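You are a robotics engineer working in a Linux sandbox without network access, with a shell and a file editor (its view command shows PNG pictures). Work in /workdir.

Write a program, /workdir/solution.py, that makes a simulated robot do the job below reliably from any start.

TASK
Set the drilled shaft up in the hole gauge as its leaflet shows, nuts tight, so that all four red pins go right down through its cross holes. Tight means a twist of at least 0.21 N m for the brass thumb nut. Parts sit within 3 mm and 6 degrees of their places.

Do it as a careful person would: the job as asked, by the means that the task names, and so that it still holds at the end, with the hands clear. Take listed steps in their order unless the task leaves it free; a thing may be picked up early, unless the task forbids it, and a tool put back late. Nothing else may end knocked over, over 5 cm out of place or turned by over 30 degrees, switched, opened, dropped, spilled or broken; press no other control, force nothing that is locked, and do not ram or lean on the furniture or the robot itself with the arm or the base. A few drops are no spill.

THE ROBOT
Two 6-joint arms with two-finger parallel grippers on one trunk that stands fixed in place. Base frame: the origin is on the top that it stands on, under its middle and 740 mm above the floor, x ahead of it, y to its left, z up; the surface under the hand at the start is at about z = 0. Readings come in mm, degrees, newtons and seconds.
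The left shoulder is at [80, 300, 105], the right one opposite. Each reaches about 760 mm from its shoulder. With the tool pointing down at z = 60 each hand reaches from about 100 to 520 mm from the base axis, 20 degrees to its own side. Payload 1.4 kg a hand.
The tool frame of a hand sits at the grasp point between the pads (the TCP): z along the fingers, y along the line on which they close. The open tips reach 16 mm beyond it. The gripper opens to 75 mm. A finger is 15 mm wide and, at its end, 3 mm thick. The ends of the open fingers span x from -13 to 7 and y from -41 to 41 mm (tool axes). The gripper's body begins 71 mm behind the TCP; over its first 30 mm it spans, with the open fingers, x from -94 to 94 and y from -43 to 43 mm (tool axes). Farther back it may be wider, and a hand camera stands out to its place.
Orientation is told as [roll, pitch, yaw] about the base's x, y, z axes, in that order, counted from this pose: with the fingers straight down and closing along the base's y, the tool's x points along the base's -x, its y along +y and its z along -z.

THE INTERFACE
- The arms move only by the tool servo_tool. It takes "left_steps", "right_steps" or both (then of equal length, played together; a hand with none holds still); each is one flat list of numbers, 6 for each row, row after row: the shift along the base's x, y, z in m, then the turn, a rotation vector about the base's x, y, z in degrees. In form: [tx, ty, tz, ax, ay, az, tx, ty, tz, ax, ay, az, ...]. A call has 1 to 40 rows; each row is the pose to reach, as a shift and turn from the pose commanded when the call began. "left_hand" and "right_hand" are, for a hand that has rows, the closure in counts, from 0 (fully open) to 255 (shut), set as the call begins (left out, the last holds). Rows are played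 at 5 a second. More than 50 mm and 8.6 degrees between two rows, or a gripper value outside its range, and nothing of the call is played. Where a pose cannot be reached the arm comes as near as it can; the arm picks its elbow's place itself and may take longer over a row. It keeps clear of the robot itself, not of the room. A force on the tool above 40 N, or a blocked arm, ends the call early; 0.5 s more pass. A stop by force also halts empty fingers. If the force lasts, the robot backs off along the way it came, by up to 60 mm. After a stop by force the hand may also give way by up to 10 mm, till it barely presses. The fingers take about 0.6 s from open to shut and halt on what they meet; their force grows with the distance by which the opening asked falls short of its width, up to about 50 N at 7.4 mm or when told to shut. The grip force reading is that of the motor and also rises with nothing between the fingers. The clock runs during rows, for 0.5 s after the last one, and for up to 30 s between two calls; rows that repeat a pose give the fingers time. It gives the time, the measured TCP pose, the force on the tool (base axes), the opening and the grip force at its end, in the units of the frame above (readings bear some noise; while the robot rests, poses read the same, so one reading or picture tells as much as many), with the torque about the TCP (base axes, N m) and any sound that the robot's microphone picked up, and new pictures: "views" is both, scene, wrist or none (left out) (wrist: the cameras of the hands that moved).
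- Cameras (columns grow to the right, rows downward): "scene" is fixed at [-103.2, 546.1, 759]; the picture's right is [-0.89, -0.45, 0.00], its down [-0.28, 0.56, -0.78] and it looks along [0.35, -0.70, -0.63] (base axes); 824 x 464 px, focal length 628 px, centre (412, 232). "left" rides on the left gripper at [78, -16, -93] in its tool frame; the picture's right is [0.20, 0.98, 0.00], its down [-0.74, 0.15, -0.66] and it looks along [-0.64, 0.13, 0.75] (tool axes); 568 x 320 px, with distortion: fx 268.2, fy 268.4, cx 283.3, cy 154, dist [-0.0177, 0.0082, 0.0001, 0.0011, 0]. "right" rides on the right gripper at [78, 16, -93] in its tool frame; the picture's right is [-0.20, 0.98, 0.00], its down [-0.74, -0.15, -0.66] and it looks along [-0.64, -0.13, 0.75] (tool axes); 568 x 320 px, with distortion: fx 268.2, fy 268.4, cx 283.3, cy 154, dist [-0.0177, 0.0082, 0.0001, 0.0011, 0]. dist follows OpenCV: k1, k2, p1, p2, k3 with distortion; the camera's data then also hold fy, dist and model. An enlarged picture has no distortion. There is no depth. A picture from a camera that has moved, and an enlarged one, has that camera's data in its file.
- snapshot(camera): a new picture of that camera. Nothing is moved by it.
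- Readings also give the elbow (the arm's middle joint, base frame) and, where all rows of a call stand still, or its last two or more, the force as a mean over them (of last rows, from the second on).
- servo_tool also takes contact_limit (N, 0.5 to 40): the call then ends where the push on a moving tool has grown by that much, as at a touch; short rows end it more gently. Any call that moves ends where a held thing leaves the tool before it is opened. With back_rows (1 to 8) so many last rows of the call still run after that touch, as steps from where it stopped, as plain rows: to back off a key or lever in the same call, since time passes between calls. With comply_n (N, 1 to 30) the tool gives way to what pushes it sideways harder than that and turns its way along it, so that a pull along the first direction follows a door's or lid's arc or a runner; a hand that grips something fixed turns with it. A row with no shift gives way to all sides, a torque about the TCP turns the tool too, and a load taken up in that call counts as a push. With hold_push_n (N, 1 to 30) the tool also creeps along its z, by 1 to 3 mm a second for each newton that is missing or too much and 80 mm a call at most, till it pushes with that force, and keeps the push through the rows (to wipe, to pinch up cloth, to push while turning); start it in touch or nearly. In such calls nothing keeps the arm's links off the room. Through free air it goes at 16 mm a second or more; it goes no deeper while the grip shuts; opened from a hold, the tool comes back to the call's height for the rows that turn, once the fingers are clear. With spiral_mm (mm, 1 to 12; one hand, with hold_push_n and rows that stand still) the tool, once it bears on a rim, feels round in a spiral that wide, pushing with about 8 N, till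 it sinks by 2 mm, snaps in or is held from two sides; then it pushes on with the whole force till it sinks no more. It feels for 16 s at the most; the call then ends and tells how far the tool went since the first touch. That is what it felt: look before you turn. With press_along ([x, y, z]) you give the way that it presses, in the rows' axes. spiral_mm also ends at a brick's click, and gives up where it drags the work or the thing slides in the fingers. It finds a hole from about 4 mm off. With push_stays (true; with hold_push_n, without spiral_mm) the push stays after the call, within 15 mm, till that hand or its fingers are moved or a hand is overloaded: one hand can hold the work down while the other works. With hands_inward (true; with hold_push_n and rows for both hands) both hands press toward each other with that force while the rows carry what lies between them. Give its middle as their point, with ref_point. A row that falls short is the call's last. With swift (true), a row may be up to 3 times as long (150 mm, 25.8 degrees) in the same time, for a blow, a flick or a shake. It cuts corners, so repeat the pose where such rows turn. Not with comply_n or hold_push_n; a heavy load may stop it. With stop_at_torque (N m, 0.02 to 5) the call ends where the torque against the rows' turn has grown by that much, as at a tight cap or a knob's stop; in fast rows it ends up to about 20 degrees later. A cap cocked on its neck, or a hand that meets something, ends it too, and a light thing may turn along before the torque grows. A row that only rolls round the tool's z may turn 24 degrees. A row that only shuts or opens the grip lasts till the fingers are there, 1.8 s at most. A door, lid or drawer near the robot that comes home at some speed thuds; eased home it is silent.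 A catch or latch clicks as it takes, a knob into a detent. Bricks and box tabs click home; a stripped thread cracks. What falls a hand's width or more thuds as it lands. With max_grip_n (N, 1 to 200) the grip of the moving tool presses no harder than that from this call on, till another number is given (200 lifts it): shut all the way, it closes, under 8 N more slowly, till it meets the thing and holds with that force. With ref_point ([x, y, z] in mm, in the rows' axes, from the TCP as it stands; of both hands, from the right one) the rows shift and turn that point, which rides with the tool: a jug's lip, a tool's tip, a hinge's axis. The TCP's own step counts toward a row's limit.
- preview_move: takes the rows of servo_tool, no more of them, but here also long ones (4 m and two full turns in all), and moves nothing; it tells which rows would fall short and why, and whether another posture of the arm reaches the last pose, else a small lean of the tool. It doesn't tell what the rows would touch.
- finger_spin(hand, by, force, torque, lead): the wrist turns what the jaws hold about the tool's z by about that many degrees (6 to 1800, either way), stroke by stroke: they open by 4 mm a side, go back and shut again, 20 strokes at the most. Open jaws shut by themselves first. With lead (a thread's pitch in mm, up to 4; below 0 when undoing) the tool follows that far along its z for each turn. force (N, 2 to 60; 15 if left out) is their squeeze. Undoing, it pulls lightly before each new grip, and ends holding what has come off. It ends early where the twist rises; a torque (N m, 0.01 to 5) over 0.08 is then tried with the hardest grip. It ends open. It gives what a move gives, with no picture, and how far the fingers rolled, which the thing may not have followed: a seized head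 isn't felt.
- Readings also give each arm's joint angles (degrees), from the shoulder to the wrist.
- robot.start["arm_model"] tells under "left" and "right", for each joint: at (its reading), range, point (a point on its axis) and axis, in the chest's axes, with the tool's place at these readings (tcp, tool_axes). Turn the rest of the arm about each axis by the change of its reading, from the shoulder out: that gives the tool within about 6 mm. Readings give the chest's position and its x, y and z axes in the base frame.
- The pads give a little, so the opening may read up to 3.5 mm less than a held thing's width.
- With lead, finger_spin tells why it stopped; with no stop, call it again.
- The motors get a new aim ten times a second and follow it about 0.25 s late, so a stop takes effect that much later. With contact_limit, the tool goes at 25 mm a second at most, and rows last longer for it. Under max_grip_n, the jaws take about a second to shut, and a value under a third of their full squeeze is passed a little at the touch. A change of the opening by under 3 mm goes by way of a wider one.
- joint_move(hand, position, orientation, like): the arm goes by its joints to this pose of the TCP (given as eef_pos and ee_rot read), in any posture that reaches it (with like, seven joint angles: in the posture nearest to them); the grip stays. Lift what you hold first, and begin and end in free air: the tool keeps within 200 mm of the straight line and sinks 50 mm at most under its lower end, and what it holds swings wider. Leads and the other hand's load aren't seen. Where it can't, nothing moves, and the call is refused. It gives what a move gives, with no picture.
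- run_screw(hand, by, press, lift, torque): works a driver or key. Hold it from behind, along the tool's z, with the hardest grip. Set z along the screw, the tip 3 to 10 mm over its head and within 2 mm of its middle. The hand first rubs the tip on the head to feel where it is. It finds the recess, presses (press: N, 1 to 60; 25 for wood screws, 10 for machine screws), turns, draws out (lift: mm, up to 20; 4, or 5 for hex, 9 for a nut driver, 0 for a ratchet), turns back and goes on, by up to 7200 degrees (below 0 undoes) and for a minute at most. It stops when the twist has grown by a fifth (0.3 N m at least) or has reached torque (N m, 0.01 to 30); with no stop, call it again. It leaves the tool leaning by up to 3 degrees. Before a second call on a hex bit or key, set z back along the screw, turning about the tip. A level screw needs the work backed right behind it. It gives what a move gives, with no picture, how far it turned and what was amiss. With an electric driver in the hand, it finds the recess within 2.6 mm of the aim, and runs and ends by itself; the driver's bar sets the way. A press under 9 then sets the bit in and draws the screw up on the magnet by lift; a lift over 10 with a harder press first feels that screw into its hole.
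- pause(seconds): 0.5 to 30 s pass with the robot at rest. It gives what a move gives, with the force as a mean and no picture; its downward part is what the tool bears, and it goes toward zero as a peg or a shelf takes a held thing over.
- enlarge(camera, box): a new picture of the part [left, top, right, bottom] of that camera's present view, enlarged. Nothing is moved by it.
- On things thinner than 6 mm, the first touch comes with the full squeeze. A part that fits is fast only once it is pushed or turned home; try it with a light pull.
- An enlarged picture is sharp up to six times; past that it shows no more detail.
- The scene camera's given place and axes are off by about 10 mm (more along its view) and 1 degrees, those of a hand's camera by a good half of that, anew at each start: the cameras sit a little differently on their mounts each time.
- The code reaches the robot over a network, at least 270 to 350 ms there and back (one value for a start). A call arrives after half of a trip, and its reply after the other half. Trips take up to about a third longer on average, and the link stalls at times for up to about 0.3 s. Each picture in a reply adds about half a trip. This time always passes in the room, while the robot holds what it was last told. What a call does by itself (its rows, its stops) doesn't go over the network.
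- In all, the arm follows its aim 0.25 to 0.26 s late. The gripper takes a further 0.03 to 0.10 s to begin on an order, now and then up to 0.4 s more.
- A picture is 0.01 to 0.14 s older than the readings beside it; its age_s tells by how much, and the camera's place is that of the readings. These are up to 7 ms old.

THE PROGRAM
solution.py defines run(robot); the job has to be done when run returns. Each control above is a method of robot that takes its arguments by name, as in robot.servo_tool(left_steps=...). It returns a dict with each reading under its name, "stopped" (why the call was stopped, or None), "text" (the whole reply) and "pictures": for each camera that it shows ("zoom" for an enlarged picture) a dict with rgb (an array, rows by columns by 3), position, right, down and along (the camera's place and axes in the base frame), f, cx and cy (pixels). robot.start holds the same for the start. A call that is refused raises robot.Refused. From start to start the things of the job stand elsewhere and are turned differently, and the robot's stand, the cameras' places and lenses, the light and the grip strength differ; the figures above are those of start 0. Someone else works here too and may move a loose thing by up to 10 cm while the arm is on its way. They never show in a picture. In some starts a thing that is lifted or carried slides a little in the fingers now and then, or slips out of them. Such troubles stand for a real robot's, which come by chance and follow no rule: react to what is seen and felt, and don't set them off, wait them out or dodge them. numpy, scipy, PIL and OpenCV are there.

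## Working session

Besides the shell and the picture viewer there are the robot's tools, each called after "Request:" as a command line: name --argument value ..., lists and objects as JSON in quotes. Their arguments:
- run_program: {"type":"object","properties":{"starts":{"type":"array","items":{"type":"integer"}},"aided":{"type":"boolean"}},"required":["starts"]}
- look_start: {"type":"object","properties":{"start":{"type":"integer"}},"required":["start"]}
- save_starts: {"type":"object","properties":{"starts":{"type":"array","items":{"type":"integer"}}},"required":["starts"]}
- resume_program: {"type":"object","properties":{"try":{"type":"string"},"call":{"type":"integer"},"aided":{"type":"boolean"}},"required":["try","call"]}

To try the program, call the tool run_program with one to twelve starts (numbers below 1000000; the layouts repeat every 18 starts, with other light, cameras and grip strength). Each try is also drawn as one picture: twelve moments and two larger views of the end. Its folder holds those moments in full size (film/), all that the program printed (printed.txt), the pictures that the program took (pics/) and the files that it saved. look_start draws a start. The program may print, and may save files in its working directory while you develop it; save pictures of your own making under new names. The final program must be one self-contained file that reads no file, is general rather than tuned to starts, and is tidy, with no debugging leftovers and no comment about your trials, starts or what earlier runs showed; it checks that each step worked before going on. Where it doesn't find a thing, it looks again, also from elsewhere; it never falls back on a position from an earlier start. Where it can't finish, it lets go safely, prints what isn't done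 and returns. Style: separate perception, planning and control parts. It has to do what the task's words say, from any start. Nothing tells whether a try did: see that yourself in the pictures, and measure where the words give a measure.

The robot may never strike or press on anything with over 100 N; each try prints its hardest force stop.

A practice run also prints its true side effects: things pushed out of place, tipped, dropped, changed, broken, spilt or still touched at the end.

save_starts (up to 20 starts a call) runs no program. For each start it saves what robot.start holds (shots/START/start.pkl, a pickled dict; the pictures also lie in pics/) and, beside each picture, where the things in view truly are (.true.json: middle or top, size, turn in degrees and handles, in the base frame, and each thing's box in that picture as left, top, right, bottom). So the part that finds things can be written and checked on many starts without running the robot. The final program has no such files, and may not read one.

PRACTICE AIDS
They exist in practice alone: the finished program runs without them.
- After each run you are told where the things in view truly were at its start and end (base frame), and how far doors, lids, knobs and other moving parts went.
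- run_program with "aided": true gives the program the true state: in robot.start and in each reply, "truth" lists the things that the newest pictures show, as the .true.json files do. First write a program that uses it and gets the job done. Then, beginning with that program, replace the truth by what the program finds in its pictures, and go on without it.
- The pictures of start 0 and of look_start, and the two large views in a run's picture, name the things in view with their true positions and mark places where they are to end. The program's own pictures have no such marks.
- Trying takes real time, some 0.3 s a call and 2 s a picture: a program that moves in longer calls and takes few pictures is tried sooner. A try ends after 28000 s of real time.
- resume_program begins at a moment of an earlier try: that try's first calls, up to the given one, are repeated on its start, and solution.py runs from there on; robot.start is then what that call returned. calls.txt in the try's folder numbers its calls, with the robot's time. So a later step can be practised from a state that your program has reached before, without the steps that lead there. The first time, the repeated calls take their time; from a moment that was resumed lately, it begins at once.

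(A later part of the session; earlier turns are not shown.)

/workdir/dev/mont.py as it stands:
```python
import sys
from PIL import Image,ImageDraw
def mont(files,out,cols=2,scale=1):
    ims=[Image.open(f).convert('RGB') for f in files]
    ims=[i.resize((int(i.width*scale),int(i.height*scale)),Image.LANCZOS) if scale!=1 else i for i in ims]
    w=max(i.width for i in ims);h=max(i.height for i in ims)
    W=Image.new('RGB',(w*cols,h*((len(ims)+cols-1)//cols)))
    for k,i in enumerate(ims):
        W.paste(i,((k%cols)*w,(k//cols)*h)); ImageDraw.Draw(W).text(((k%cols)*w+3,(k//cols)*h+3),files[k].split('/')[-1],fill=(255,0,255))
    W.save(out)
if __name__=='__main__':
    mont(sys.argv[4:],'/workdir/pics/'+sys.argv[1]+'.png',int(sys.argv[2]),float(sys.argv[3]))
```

```bash
cd /workdir/runs/010_start4; cut -c1-200 log.txt | grep -v "confirm.*[^0-9] $" 
```

```text
  40 calib right 4 4
  40 calibrated right 4 0.28 frame [282.0, -59.4, 0.0] -90.4 off [0.1, 0.5, -0.6, 0.1, -0.0, 1.2] mount [2.3, -3.7, 3.3, -0.7, -0.2, -0.5]
  66 calib right 11 11
  66 calibrated right 11 0.53 frame [283.1, -59.9, 0.0] -89.9 off [-0.0, -0.3, -0.9, 0.6, 0.1, 0.7] mount [2.2, -4.4, 3.1, -0.8, -0.2, -0.5]
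  97 calib left 4 4
  97 calibrated left 4 0.27 frame [283.1, -59.9, 0.0] -89.9 off [0.1, -0.2, -1.1, -2.3, -0.8, 1.2] mount [-0.1, -10.2, 8.5, -0.0, 0.4, -0.1]
 122 calib left 11 11
 122 calibrated left 11 0.29 frame [283.1, -59.9, 0.0] -89.9 off [-0.1, -0.8, -0.8, -2.6, -0.9, 0.9] mount [0.0, -10.6, 8.6, -0.0, 0.4, -0.1]
 132     cand pin holder s0.31 v0.58 [337.2, 126.3, 0.2] 0.64 #1
 132     cand pin holder s0.31 v0.46 [432.6, -130.5, -0.3] 0.55 #2
 132     cand bar s0.30 v0.74 [412.0, 45.6, 0.9] 0.68 #3
 132     cand bar s0.19 v0.68 [414.1, -79.4, -0.3] 0.59 #4
 132     cand shaft s0.39 v0.87 [383.4, 51.0, 21.1] 0.57 #5
 132     cand shaft s0.67 v0.92 [423.5, 70.9, 19.2] 0.55 #6
 132     cand vee block s0.41 v0.61 [354.8, -50.4, -0.4] 0.63 #7
 132     cand vee block s0.30 v0.51 [229.9, -263.5, -0.1] 0.38 #8
 132     cand thumb nut s0.15 v0.34 [287.5, 67.4, -0.2] 0.64 #9
 132     cand thumb nut s0.29 v0.69 [443.3, 7.1, 0.4] 0.46 #10
 132     cand thumb nut s0.27 v0.92 [407.6, 9.4, 0.1] 0.45 #11
 132     cand pin s0.27 v0.73 [363.6, 155.7, 35.8] 0.82 #12
 132     cand pin s0.70 v1.00 [359.4, 116.3, 34.1] 0.8 #13
 132     cand pin s0.25 v1.00 [354.1, 107.9, 35.1] 0.72 #14
 132     cand pin s0.23 v0.66 [369.3, 165.4, 34.5] 0.63 #15
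 132     cand pin s0.28 v0.73 [390.6, 188.2, 7.6] 0.79 #16
 132     cand pin s0.26 v0.96 [383.8, 165.1, 6.7] 0.76 #17
 132     cand pin s0.25 v1.00 [382.4, 156.0, 8.2] 0.76 #18
 132 search right [250.0, -49.9, 10.0] {'pin holder': 1, 'bar': 1, 'shaft': 1, 'vee block': 2, 'thumb nut': 2, 'pin': 4} #19
 149     cand vee block s0.23 v0.62 [230.8, -254.5, 0.6] 0.81 #20
 149     cand vee block s0.12 v0.69 [58.2, -441.0, -0.2] 0.5 #21
 149     cand thumb nut s0.76 v1.00 [280.6, -317.9, 0.4] 0.9 #22
 149 search right [310.0, -369.9, 10.0] {'pin holder': 1, 'bar': 1, 'shaft': 1, 'vee block': 2, 'thumb nut': 1, 'pin': 4} #23
 161     cand pin holder s0.11 v0.68 [400.0, 43.3, -0.2] 0.47 #24
 161     cand pin holder s0.14 v1.00 [210.2, 229.6, 0.2] 0.38 #25
 161     cand bar s0.25 v0.52 [417.7, 39.6, 0.6] 0.4 #26
 161     cand bar s0.13 v0.49 [396.9, 105.5, -0.3] 0.3 #27
 161     cand shaft s0.77 v0.58 [424.1, 64.6, 21.5] 0.5 #28
 161     cand shaft s0.37 v0.97 [277.4, 218.5, 21.2] 0.49 #29
 161     cand vee block s0.28 v0.76 [355.9, -47.8, -1.3] 0.72 #30
 161     cand vee block s0.22 v0.58 [378.2, -43.9, 0.1] 0.47 #31
 161     cand thumb nut s0.27 v0.57 [313.5, 170.7, 0.2] 0.64 #32
 161     cand thumb nut s0.19 v1.00 [403.6, 9.0, -0.4] 0.52 #33
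 161     cand pin s0.31 v1.00 [100.5, 124.0, 34.9] 0.92 #34
 161     cand pin s0.85 v1.00 [108.0, 135.9, 7.9] 0.86 #35
 161 search left [130.0, 90.1, 10.0] {'pin holder': 1, 'bar': 1, 'shaft': 1, 'vee block': 2, 'thumb nut': 1, 'pin': 3} #36
 175     confirm pin s0.95 v1.00 [108.7, 136.6, 6.2] 238.6 
 175     cand pin holder s0.41 v0.81 [314.7, 143.5, 0.9] 0.66 #37
 175     cand pin s0.27 v1.00 [78.0, 145.7, 34.7] 0.92 #38
 175     cand pin s0.28 v1.00 [305.0, 122.5, 34.9] 0.8 #39
 175     cand pin s0.72 v1.00 [364.1, 157.4, 37.6] 0.75 #40
 175 search left [99.5, 127.1, 45.0] {'pin holder': 1, 'bar': 1, 'shaft': 1, 'vee block': 2, 'thumb nut': 1, 'pin': 2} #41
 184     confirm pin s0.93 v1.00 [106.1, 134.5, 6.0] 385.3 
 184     confirm pin s0.94 v1.00 [365.8, 156.8, 37.1] 277.9 
 184     cand pin holder s0.91 v1.00 [340.8, 137.9, 1.9] 0.86 #42
 184     cand pin holder s0.15 v0.79 [436.9, 86.6, 0.2] 0.39 #43
 184     cand shaft s0.94 v0.59 [423.8, 64.5, 22.8] 0.7 #44
 184     cand shaft s0.15 v0.81 [392.8, 102.4, 20.7] 0.51 #45
 184     cand thumb nut s0.80 v0.15 [314.9, 174.5, -0.3] 0.49 #46
 184     cand thumb nut s0.88 v0.14 [363.2, 108.3, -0.0] 0.44 #47
 184     cand pin s0.88 v0.87 [359.0, 113.2, 34.9] 0.95 #48
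 184     cand pin s0.88 v0.82 [314.8, 119.7, 34.9] 0.95 #49
 184     cand pin s0.35 v1.00 [131.9, 129.0, 34.9] 0.84 #50
 184     cand pin s0.19 v1.00 [118.5, 131.7, 34.7] 0.33 #51
 184     cand pin s0.13 v0.20 [370.8, 117.4, 7.0] 0.95 #52
 184     cand pin s0.12 v0.11 [305.7, 133.5, 7.0] 0.93 #53
 184     cand pin s0.94 v0.03 [359.0, 174.8, 7.0] 0.91 #54
 184 search left [362.0, 122.1, 45.0] {'bar': 1, 'shaft': 1, 'vee block': 2, 'thumb nut': 1} #55
 194     confirm pin s0.94 v1.00 [105.3, 136.2, 5.7] 329.7 
 194     confirm pin s0.95 v0.81 [365.0, 156.1, 36.7] 278.0 
 194     confirm pin holder s0.98 v0.81 [339.8, 137.5, 1.9] 275.0 
 194     confirm pin s0.94 v0.65 [358.8, 113.3, 34.4] 262.0 
 194     confirm pin s0.93 v0.71 [314.7, 119.9, 34.6] 255.3 
 194     cand bar s0.33 v0.54 [410.6, 7.0, 0.9] 0.54 #56
 194     cand bar s0.18 v0.62 [430.0, 106.7, -0.5] 0.38 #57
 194     cand shaft s0.82 v0.83 [422.8, 63.7, 22.0] 0.78 #58
 194     cand shaft s0.73 v0.68 [423.2, 11.8, 21.9] 0.6 #59
 194     cand thumb nut s0.29 v0.31 [310.0, 114.4, 0.1] 0.58 #60
 194     cand thumb nut s0.58 v0.27 [367.3, 105.3, 0.0] 0.53 #61
 194 search left [291.0, 68.6, 13.0] {'bar': 1, 'vee block': 2, 'thumb nut': 1} #62
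 202     confirm pin s0.93 v1.00 [106.9, 134.7, 5.7] 332.2 
 202     confirm pin s0.92 v1.00 [366.9, 157.1, 36.0] 242.5 
 202     confirm pin holder s1.00 v0.77 [341.5, 138.3, 2.5] 249.9 
 202     confirm pin s0.85 v0.41 [360.4, 113.0, 34.4] 244.0 
 202     confirm pin s0.87 v0.89 [316.3, 119.8, 35.0] 239.9 
 202     cand bar s0.09 v0.42 [403.8, 128.7, -0.3] 0.34 #63
 202     cand thumb nut s0.44 v0.56 [414.1, 121.8, -0.3] 0.63 #64
 202     cand thumb nut s0.32 v0.12 [318.1, 171.3, -0.1] 0.49 #65
 202     cand thumb nut s0.31 v0.44 [433.9, 122.4, -0.1] 0.42 #66
 202 search left [311.0, 173.6, 13.0] {'bar': 1, 'vee block': 2, 'thumb nut': 1} #67
 214     confirm pin s0.87 v0.65 [365.3, 156.1, 35.1] 182.9 
 214     confirm pin holder s0.95 v0.84 [340.7, 138.3, 1.4] 208.9 
 214     confirm pin s0.87 v0.44 [357.7, 111.3, 34.5] 205.4 
 214     confirm pin s0.89 v0.61 [313.6, 118.3, 34.3] 221.7 
 214     confirm shaft s0.73 v1.00 [421.3, 63.8, 21.7] 227.6 
 214     cand bar s0.10 v0.37 [368.4, 149.4, 0.1] 0.45 #68
 214     cand vee block s0.31 v1.00 [376.3, -34.5, -0.9] 0.55 #69
 214     cand vee block s0.28 v1.00 [346.8, -66.6, 0.2] 0.55 #70
 214 search left [413.5, 123.6, 13.0] {'bar': 1, 'vee block': 2, 'thumb nut': 1} #71
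 219     confirm pin s0.84 v1.00 [105.5, 135.3, 6.0] 302.9 
 219     confirm pin s0.84 v0.50 [366.3, 156.7, 34.7] 164.8 
 219     confirm pin holder s1.00 v0.51 [340.9, 138.8, 1.8] 179.7 
 219     confirm pin s0.88 v0.64 [359.5, 111.6, 33.8] 181.9 
 219     confirm pin s0.89 v0.64 [315.0, 118.3, 33.5] 181.8 
 219     confirm shaft s0.72 v0.87 [423.1, 63.9, 21.2] 226.7 
 219     cand bar s0.11 v0.56 [412.8, 84.1, 0.6] 0.61 #72
 219     cand vee block s0.28 v0.83 [375.8, -35.4, -0.3] 0.67 #73
 219     cand vee block s0.22 v0.91 [382.2, -58.4, 0.0] 0.53 #74
 219     cand thumb nut s0.34 v1.00 [422.2, -72.8, 1.0] 0.63 #75
 219 search left [306.0, 113.6, 13.0] {'bar': 1, 'vee block': 2, 'thumb nut': 1} #76
 234     confirm thumb nut s0.98 v0.78 [281.7, -316.9, 0.7] 282.7 
 234     cand vee block s0.84 v1.00 [236.4, -248.9, 1.0] 0.59 #77
 234     cand vee block s0.22 v0.68 [86.8, -447.2, -0.7] 0.58 #78
 234     cand vee block s0.17 v0.75 [131.8, -467.9, -0.3] 0.5 #79
 234     cand thumb nut s0.72 v1.00 [346.5, -258.2, 0.3] 0.86 #80
 234     cand thumb nut s0.18 v1.00 [423.3, -290.4, -0.5] 0.54 #81
 234 search right [233.0, -256.9, 15.0] {'bar': 1, 'vee block': 1, 'thumb nut': 1} #82
 240     confirm thumb nut s0.98 v1.00 [281.1, -318.7, 0.7] 277.6 
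 240     confirm vee block s0.96 v0.67 [236.1, -249.7, 1.5] 287.8 
 240     cand bar s0.52 v0.59 [423.4, -272.4, 1.8] 0.56 #83
 240     cand bar s0.11 v0.50 [403.7, -194.7, -0.1] 0.32 #84
 240     cand thumb nut s0.71 v1.00 [344.9, -259.1, 0.2] 0.89 #85
 240     cand thumb nut s0.27 v1.00 [423.2, -293.4, -0.8] 0.6 #86
 240 search right [346.0, -258.9, 13.0] {'bar': 1, 'vee block': 1, 'thumb nut': 1} #87
 246     confirm vee block s0.97 v0.66 [236.3, -248.8, 0.4] 332.5 
 246     cand bar s0.96 v0.85 [422.6, -188.8, 0.5] 0.86 #88
 246     cand bar s0.40 v0.78 [423.0, -316.9, 0.4] 0.45 #89
 246     cand thumb nut s0.79 v0.85 [345.2, -258.2, 0.7] 0.88 #90
 246 search right [426.5, -178.4, 9.0] {'vee block': 1} #91
 251     confirm bar s0.93 v0.67 [423.8, -188.9, 0.5] 295.8 
 251     confirm thumb nut s0.99 v0.63 [345.7, -257.6, 0.8] 330.7 
 251     cand vee block s0.51 v1.00 [356.8, -49.1, -0.2] 0.59 #92
 251     cand vee block s0.46 v1.00 [378.8, -43.7, -0.3] 0.42 #93
 251     cand vee block s0.37 v1.00 [358.9, -60.6, 10.4] 0.6 #94
 251     cand vee block s0.23 v1.00 [389.5, -35.8, 10.1] 0.49 #95
 251     cand vee block s0.70 v1.00 [378.2, -44.6, 22.3] 0.6 #96
 251     cand vee block s0.58 v1.00 [398.8, -38.7, 21.6] 0.35 #97
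 251     cand vee block s0.50 v1.00 [361.9, -49.2, 30.7] 0.59 #98
 251     cand vee block s0.38 v1.00 [379.9, -44.4, 30.6] 0.42 #99
 251 search right [355.5, -49.4, 15.0] {'vee block': 1} #100
 258     confirm thumb nut s0.94 v0.40 [279.6, -317.2, 0.3] 364.3 
 258     cand vee block s0.12 v1.00 [66.2, -443.0, 0.0] 0.45 #101
 258     cand vee block s0.22 v0.76 [109.6, -465.3, 0.1] 0.38 #102
 258     cand vee block s0.12 v1.00 [53.6, -435.0, 9.8] 0.45 #103
 258     cand vee block s0.24 v0.77 [116.4, -456.7, 9.9] 0.37 #104
 258     cand vee block s0.14 v1.00 [74.7, -437.3, 23.1] 0.45 #105
 258     cand vee block s0.16 v0.81 [120.6, -475.0, 22.9] 0.38 #106
 258     cand vee block s0.12 v1.00 [63.1, -442.7, 30.1] 0.45 #107
 258     cand vee block s0.23 v0.74 [108.1, -464.8, 30.0] 0.38 #108
 258 search right [83.0, -449.4, 15.0] {'vee block': 1} #109
 265     cand vee block s0.25 v1.00 [147.2, -487.8, -0.3] 0.38 #110
 265     cand vee block s0.28 v1.00 [136.3, -503.3, 9.9] 0.39 #111
 265     cand vee block s0.30 v1.00 [159.6, -493.4, 22.5] 0.37 #112
 265     cand vee block s0.25 v1.00 [146.6, -485.1, 29.6] 0.38 #113
 265 search right [130.5, -469.4, 15.0] {'vee block': 1} #114
 271     confirm thumb nut s0.97 v1.00 [281.2, -317.4, 2.0] 221.0 
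 271     confirm vee block s0.87 v0.87 [236.4, -248.1, 0.1] 207.5 
 271     confirm bar s0.96 v0.82 [424.1, -188.6, 1.4] 354.4 
 271     confirm thumb nut s0.97 v1.00 [345.3, -258.1, 1.3] 272.3 
 271 search right [248.0, -294.4, 15.0] {'vee block': 1} #115
 274     confirm pin holder s0.87 v0.55 [338.8, 136.9, 1.7] 299.1 
 274     confirm pin s0.91 v0.56 [313.9, 121.5, 33.1] 272.7 
 274     confirm shaft s0.82 v0.65 [420.9, 64.0, 19.8] 278.8 
 274     confirm bar s0.98 v0.67 [422.3, -189.3, -0.9] 255.9 
 274     cand vee block s0.44 v0.90 [354.4, -52.1, 0.1] 0.59 #116
 274     cand vee block s0.46 v1.00 [382.1, -42.4, 1.0] 0.58 #117
 274     cand vee block s0.26 v1.00 [353.7, -36.4, 9.7] 0.6 #118
 274     cand vee block s0.15 v1.00 [379.0, -25.2, 10.8] 0.6 #119
 274     cand vee block s0.25 v1.00 [367.3, -50.4, 22.2] 0.56 #120
 274     cand vee block s0.47 v1.00 [388.6, -41.4, 22.3] 0.55 #121
 274     cand vee block s0.50 v0.88 [354.3, -53.0, 30.1] 0.59 #122
 274     cand vee block s0.55 v1.00 [382.2, -43.7, 29.8] 0.58 #123
 274 search right [355.5, -49.4, 15.0] {'vee block': 1} #124
 281     confirm thumb nut s0.91 v1.00 [280.1, -317.9, 2.3] 221.5 
 281     confirm vee block s0.90 v1.00 [236.4, -248.9, 0.1] 196.8 
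 281     confirm thumb nut s0.96 v0.94 [344.7, -259.5, 1.4] 264.4 
 281     cand vee block s0.95 v1.00 [370.0, -47.6, 0.7] 0.56 #125
 281     cand vee block s0.37 v0.86 [344.5, -45.2, 10.9] 0.55 #126
 281     cand vee block s0.41 v1.00 [347.5, -52.4, 23.3] 0.6 #127
 281     cand vee block s0.42 v1.00 [370.8, -44.0, 29.8] 0.56 #128
 281 search right [228.0, -224.4, 15.0] {} #129
 281 MOVE call 137 real 156 vee block 1 right c10 from [ 236. -249.    0.] tilt 1>0 open 66>66 w46 
 289     confirm vee block s0.89 v1.00 [236.0, -248.9, 1.0] 167.9 #130
 297     at grip vee block s0.92 v1.00  [-0.6, 0.4, 0.1] #131
 300 gripped 46.1 46
 303     load vee block s0.96 v0.67  [-0.2, -0.2, 0.3, 0.0, 0.2, 0.2] #132
 311     load vee block s0.94 v0.85  [0.5, 0.0, -0.3, -0.1, -1.0, -0.2] #133
 311     gauge  s0.90 v0.67  [-1.3, -0.5, 0.2, -0.0, 0.2, 0.2] #134
 311   sight vee block 1 [[1.5, 0.7, 23.4], [1.7, 0.6, 23.6]] cmd [1.2, 0.2, 21.9] F [0.1, 0.1, -0.3] w 46.1
 315     load vee block s0.86 v0.85  [0.0, 0.0, -0.0, 0.0, -0.1, -0.0] #135
 315     gauge  s0.91 v0.54  [0.9, 0.7, -0.0, 0.1, -0.0, -0.2] #136
 315   sight vee block 1 [[-1.6, -3.1, 10.5], [-1.9, -3.1, 10.2]] cmd [-1.6, -2.5, 11.0] F [-0.6, 0.6, -1.2] w 46.1
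 319     load vee block s0.85 v0.85  [-0.0, -0.0, 0.0, -0.0, 0.0, -0.0] #137
 319     gauge  s0.93 v0.56  [0.6, 0.2, 0.1, -0.0, -0.1, -0.2] #138
 319   sight vee block 1 [[-0.1, -0.4, 11.5], [-0.2, -0.4, 11.4]] cmd [-0.2, -0.3, 11.8] F [0.2, 0.2, -2.7] w 46.1
 323     load vee block s0.88 v0.85  [0.1, -0.0, -0.1, -0.0, 0.0, -0.1] #139
 323     gauge  s0.93 v0.55  [0.1, 0.1, 0.4, 0.0, 0.0, 0.1] #140
 323   sight vee block 1 [[0.1, -0.2, 3.6], [0.2, -0.2, 3.6]] cmd [0.0, -0.2, 2.1] F [0.0, 0.1, -1.4] w 46.1
 326     load vee block s0.86 v0.85  [-0.0, 0.0, 0.0, 0.1, -0.1, 0.1] #141
 326     gauge  s0.92 v0.55  [-0.7, -0.1, -0.0, 0.0, -0.0, 0.0] #142
 326   sight vee block 1 [[0.0, 0.1, 0.8], [0.2, 0.1, 0.9]] cmd [0.6, 0.1, -1.0] F [0.5, 1.2, -1.4] w 46.1
 330     load vee block s0.86 v0.85  [-0.0, -0.0, 0.0, 0.0, 0.0, 0.0] #143
 330     gauge  s0.92 v0.54  [0.4, 0.5, -0.2, 0.0, -0.0, -0.1] #144
 330   sight vee block 1 [[-0.0, 0.2, 0.9], [0.0, 0.2, 1.0]] cmd [-0.4, -0.4, -2.8] F [1.0, 1.1, 1.8] w 46.1
 333     load vee block s0.87 v0.85  [0.0, -0.0, -0.0, -0.0, -0.0, -0.0] #145
 333     gauge  s0.92 v0.54  [0.7, 0.1, -0.1, -0.0, 0.0, -0.1] #146
 333   sight vee block 1 [[0.1, 0.2, 0.9], [0.0, 0.2, 0.9]] cmd [-0.7, -0.1, -4.9] F [0.0, 1.2, 1.5] w 46.1
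 336     load vee block s0.86 v0.85  [-0.0, -0.0, 0.0, 0.0, -0.0, -0.0] #147
 336     gauge  s0.93 v0.55  [-0.0, -0.0, -0.1, -0.1, 0.0, -0.0] #148
 336   sight vee block 1 [[0.1, 0.2, 0.8], [0.1, 0.2, 0.9]] cmd [-0.0, 0.0, -6.9] F [0.0, -0.1, 4.3] w 46.1
 344     gauge  s0.91 v0.69  [0.2, 0.3, -0.1, -0.1, 0.1, -0.1] #149
 344     check vee block s0.95 v1.00  [[0.4, 0.1, 1.0], [0.5, 0.1, 1.0]] #150
 344 MOVE call 165 real 201 vee block 2 right c24 from [370. -48.   1.] tilt 0>0 open 53>66 w46 
 348     confirm vee block s0.87 v1.00 [369.5, -49.0, -1.1] 173.0 #151
 357     at grip vee block s0.91 v1.00  [-1.0, 1.7, 4.4] #152
 360     at grip vee block s0.92 v1.00  [0.4, 1.0, 2.5] #153
 363     at grip vee block s0.93 v1.00  [0.2, 0.9, 0.8] #154
 366 gripped 46.0 46
 369     load vee block s0.90 v0.85  [0.0, -0.2, -0.1, -0.0, -0.4, -0.2] #155
 373     load vee block s0.92 v0.85  [-0.0, -0.0, -0.0, -0.1, 0.0, 0.0] #156
 373     gauge  s0.88 v0.29  [-0.4, -0.2, -0.2, -0.0, -0.3, -0.0] #157
 373   sight vee block 2 [[-0.7, 0.6, 19.7], [-0.6, 0.6, 19.3]] cmd [0.6, 0.2, 22.1] F [2.9, 2.5, -0.1] w 46.0
 377     load vee block s0.90 v0.85  [-0.0, -0.0, 0.0, -0.0, -0.0, -0.1] #158
 377     gauge  s0.92 v0.27  [0.7, -0.3, 0.3, -0.1, -0.4, -0.1] #159
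 377   sight vee block 2 [[-0.8, -0.9, 10.2], [-0.8, -0.9, 10.1]] cmd [-0.8, -0.7, 10.9] F [-1.5, -2.2, -1.8] w 46.0
 381     load vee block s0.92 v0.85  [0.0, 0.0, -0.0, 0.0, 0.0, 0.0] #160
 381     gauge  s0.89 v0.28  [1.0, 0.8, -0.0, -0.1, 0.1, -0.1] #161
 381   sight vee block 2 [[-0.3, -0.2, 12.3], [-0.4, -0.2, 12.3]] cmd [-0.5, -0.4, 12.5] F [-1.2, -1.7, -2.7] w 46.0
 385     load vee block s0.84 v0.85  [-0.0, -0.0, 0.0, -0.0, -0.0, -0.1] #162
 385     gauge  s0.90 v0.29  [-0.2, -0.1, -0.1, 0.1, 0.0, -0.2] #163
 385   sight vee block 2 [[0.7, 0.2, 3.8], [0.6, 0.2, 3.8]] cmd [0.1, -0.0, 3.3] F [-1.4, -1.1, -2.3] w 46.0
 389     load vee block s0.88 v0.85  [0.1, 0.0, -0.0, -0.0, 0.1, -0.0] #164
 389     gauge  s0.91 v0.29  [-0.8, 0.7, -0.5, 0.0, 0.2, 0.1] #165
 389   sight vee block 2 [[0.5, 0.1, 2.0], [0.6, 0.1, 2.0]] cmd [0.9, -0.7, -0.7] F [0.8, 3.5, -1.0] w 46.0
 392     load vee block s0.90 v0.85  [-0.1, -0.0, 0.0, -0.0, -0.1, 0.0] #166
 392     gauge  s0.90 v0.29  [-0.0, -0.3, -0.2, 0.0, 0.2, 0.2] #167
 392   sight vee block 2 [[0.3, 0.1, 1.1], [0.5, 0.1, 1.1]] cmd [-0.1, 0.5, -3.0] F [0.7, 0.5, -0.4] w 46.0
 395     load vee block s0.89 v0.85  [0.0, 0.0, -0.0, 0.0, -0.0, 0.0] #168
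 395     gauge  s0.88 v0.29  [-0.3, 0.0, -0.3, 0.1, 0.0, 0.1] #169
 395   sight vee block 2 [[0.4, 0.1, 1.1], [0.5, 0.1, 1.2]] cmd [0.3, 0.1, -4.7] F [1.7, 2.2, 2.5] w 46.0
 398     load vee block s0.89 v0.85  [0.0, -0.0, -0.0, -0.0, 0.0, -0.0] #170
 398     gauge  s0.88 v0.30  [-0.1, -0.1, -0.1, -0.0, 0.1, 0.1] #171
 398   sight vee block 2 [[0.3, 0.1, 1.1], [0.4, 0.1, 1.2]] cmd [0.1, 0.2, -7.0] F [1.8, 0.6, 1.8] w 46.0
 407     gauge  s0.91 v0.30  [-0.3, -0.6, -0.6, -0.3, -0.3, 0.1] #172
 407     check vee block s0.93 v1.00  [[0.2, -0.1, 0.7], [0.3, -0.1, 0.8]] #173
 407 MOVE call 197 real 281 shaft left c43 from [423.  64.  21.] tilt 2>10 open 30>30 w10 
 421     confirm shaft s0.89 v0.85 [423.5, 65.1, 21.8] 163.3 #174
 429     at grip shaft s0.90 v0.89  [1.1, 0.7, 2.2] #175
 432     at grip shaft s0.91 v0.89  [1.8, 0.8, 1.4] #176
 434 gripped 9.1 10
 437     load shaft s0.97 v0.48  [0.2, 0.3, -0.3, -0.5, 0.2, 0.2] #177
 442     load shaft s0.98 v0.48  [0.0, -0.1, -0.1, -0.2, 0.1, 0.1] #178
 442     gauge  s0.90 v0.31  [-0.3, -0.5, 0.2, -0.0, 0.2, -0.0] #179
 442   sight shaft [[1.1, -1.6, 20.1], [0.9, -1.4, 20.1], [1.1, -0.4, 19.0], [1.0, -0.2, 19.0]] cmd [0.1, 0.5, 17.9] F [0.4, -1.2, -0.7] w 9.0
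 446     load shaft s0.97 v0.48  [0.1, 0.0, -0.0, -0.1, -0.3, -0.0] #180
 446     gauge  s0.90 v0.30  [-0.2, 0.6, 0.1, -0.2, -0.0, 0.1] #181
 446   sight shaft [[0.5, -1.6, 10.2], [0.4, -1.7, 10.2], [0.5, -1.5, 9.6], [0.4, -1.5, 9.6]] cmd [0.4, -1.4, 9.9] F [1.1, -1.3, -1.2] w 9.0
 450     load shaft s0.97 v0.48  [-0.0, 0.0, 0.0, -0.0, 0.0, 0.0] #182
 450     gauge  s0.91 v0.29  [-0.3, 0.0, 0.0, -0.1, 0.0, 0.1] #183
 450   sight shaft [[0.2, -2.2, 8.4], [0.2, -2.2, 8.4], [0.2, -2.0, 8.5], [0.2, -1.9, 8.5]] cmd [0.2, -1.7, 8.7] F [-1.9, 2.2, -2.0] w 9.0
 454     load shaft s0.98 v0.48  [0.2, -0.0, -0.0, -0.1, -0.5, 0.0] #184
 454     gauge  s0.90 v0.31  [-0.1, 0.5, -0.0, 0.0, -0.1, 0.1] #185
 454   sight shaft [[-0.5, 0.4, 10.7], [-0.6, 0.4, 10.7], [-0.5, 0.8, 9.9], [-0.6, 0.8, 9.9]] cmd [-0.4, 0.4, 10.2] F [0.0, 0.3, -1.6] w 9.0
 458     load shaft s0.97 v0.47  [0.0, -0.1, -0.0, -0.2, -0.0, 0.0] #186
 458     gauge  s0.91 v0.31  [0.2, -0.2, 0.2, -0.0, 0.1, -0.0] #187
 458   sight shaft [[-0.8, 0.2, 9.3], [-0.8, 0.2, 9.3], [-0.8, -0.1, 9.4], [-0.8, -0.1, 9.4]] cmd [-0.7, 0.1, 9.5] F [0.2, 0.1, -2.1] w 9.0
 462     load shaft s0.98 v0.47  [0.0, -0.0, -0.0, -0.1, 0.0, 0.0] #188
 462     gauge  s0.88 v0.31  [0.2, -0.4, -0.2, 0.0, 0.0, -0.0] #189
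 462   sight shaft [[0.1, 0.1, 11.1], [0.0, 0.1, 11.1], [0.1, 0.3, 11.0], [0.0, 0.2, 11.0]] cmd [-0.0, 0.2, 10.9] F [-0.7, 1.6, -1.4] w 9.0
 466     load shaft s0.98 v0.47  [-0.0, 0.0, 0.0, 0.1, -0.1, -0.0] #190
 466     gauge  s0.89 v0.29  [0.2, -0.5, -0.2, 0.0, 0.0, -0.1] #191
 466   sight shaft [[0.5, -0.3, 2.9], [0.5, -0.2, 2.9], [0.5, -0.3, 2.7], [0.5, -0.3, 2.7]] cmd [-0.2, 0.5, 2.2] F [-0.8, 0.5, -1.6] w 9.0
 470     load shaft s0.95 v0.48  [-0.0, 0.0, 0.0, 0.2, -0.0, -0.1] #192
 470     gauge  s0.87 v0.29  [-0.1, 0.4, 0.1, -0.1, -0.0, -0.0] #193
 470   sight shaft [[0.5, -0.0, 0.4], [0.5, -0.0, 0.4], [0.5, -0.2, 0.5], [0.5, -0.2, 0.5]] cmd [0.1, -0.4, -1.1] F [0.4, -0.3, -0.6] w 9.0
 477     gauge  s0.90 v0.42  [-0.7, 0.5, 0.2, -0.2, 0.1, 0.1] #194
 477     check shaft s0.94 v0.83  [[-0.0, 0.1, 0.6], [0.1, -0.3, 0.5], [-0.0, -0.2, 1.8], [0.2, -0.7, 1.7]] #195
 477 EXC Traceback (most recent call last):
  File "/workdir/dev/harness.py", line 53, in run
    try: (body or lib.run)(Counter(robot,log))
         ~~~~~~~~~~~~~~~~~^^^^^^^^^^^^^^^^^^^^
  File "/workdir/dev/lib.py", line 1764, in run
    job.fill(seat)
    ~~~~~~~~^^^^^^
  File "/workdir/dev/lib.py", line 1756, in fill
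    raise Trouble("not seated")
lib.Trouble: not seated

 477 END real 337 cpu 41
```

```bash
cd /workdir/runs/010_start4/ov; wc -l /workdir/dev/lib.py; python3 /workdir/dev/mont.py a 2 0.8 001.jpg 007.jpg 013.jpg 020.jpg 030.jpg 085.jpg 092.jpg 140.jpg 186.jpg 195.jpg
```

```text
1765 /workdir/dev/lib.py
```

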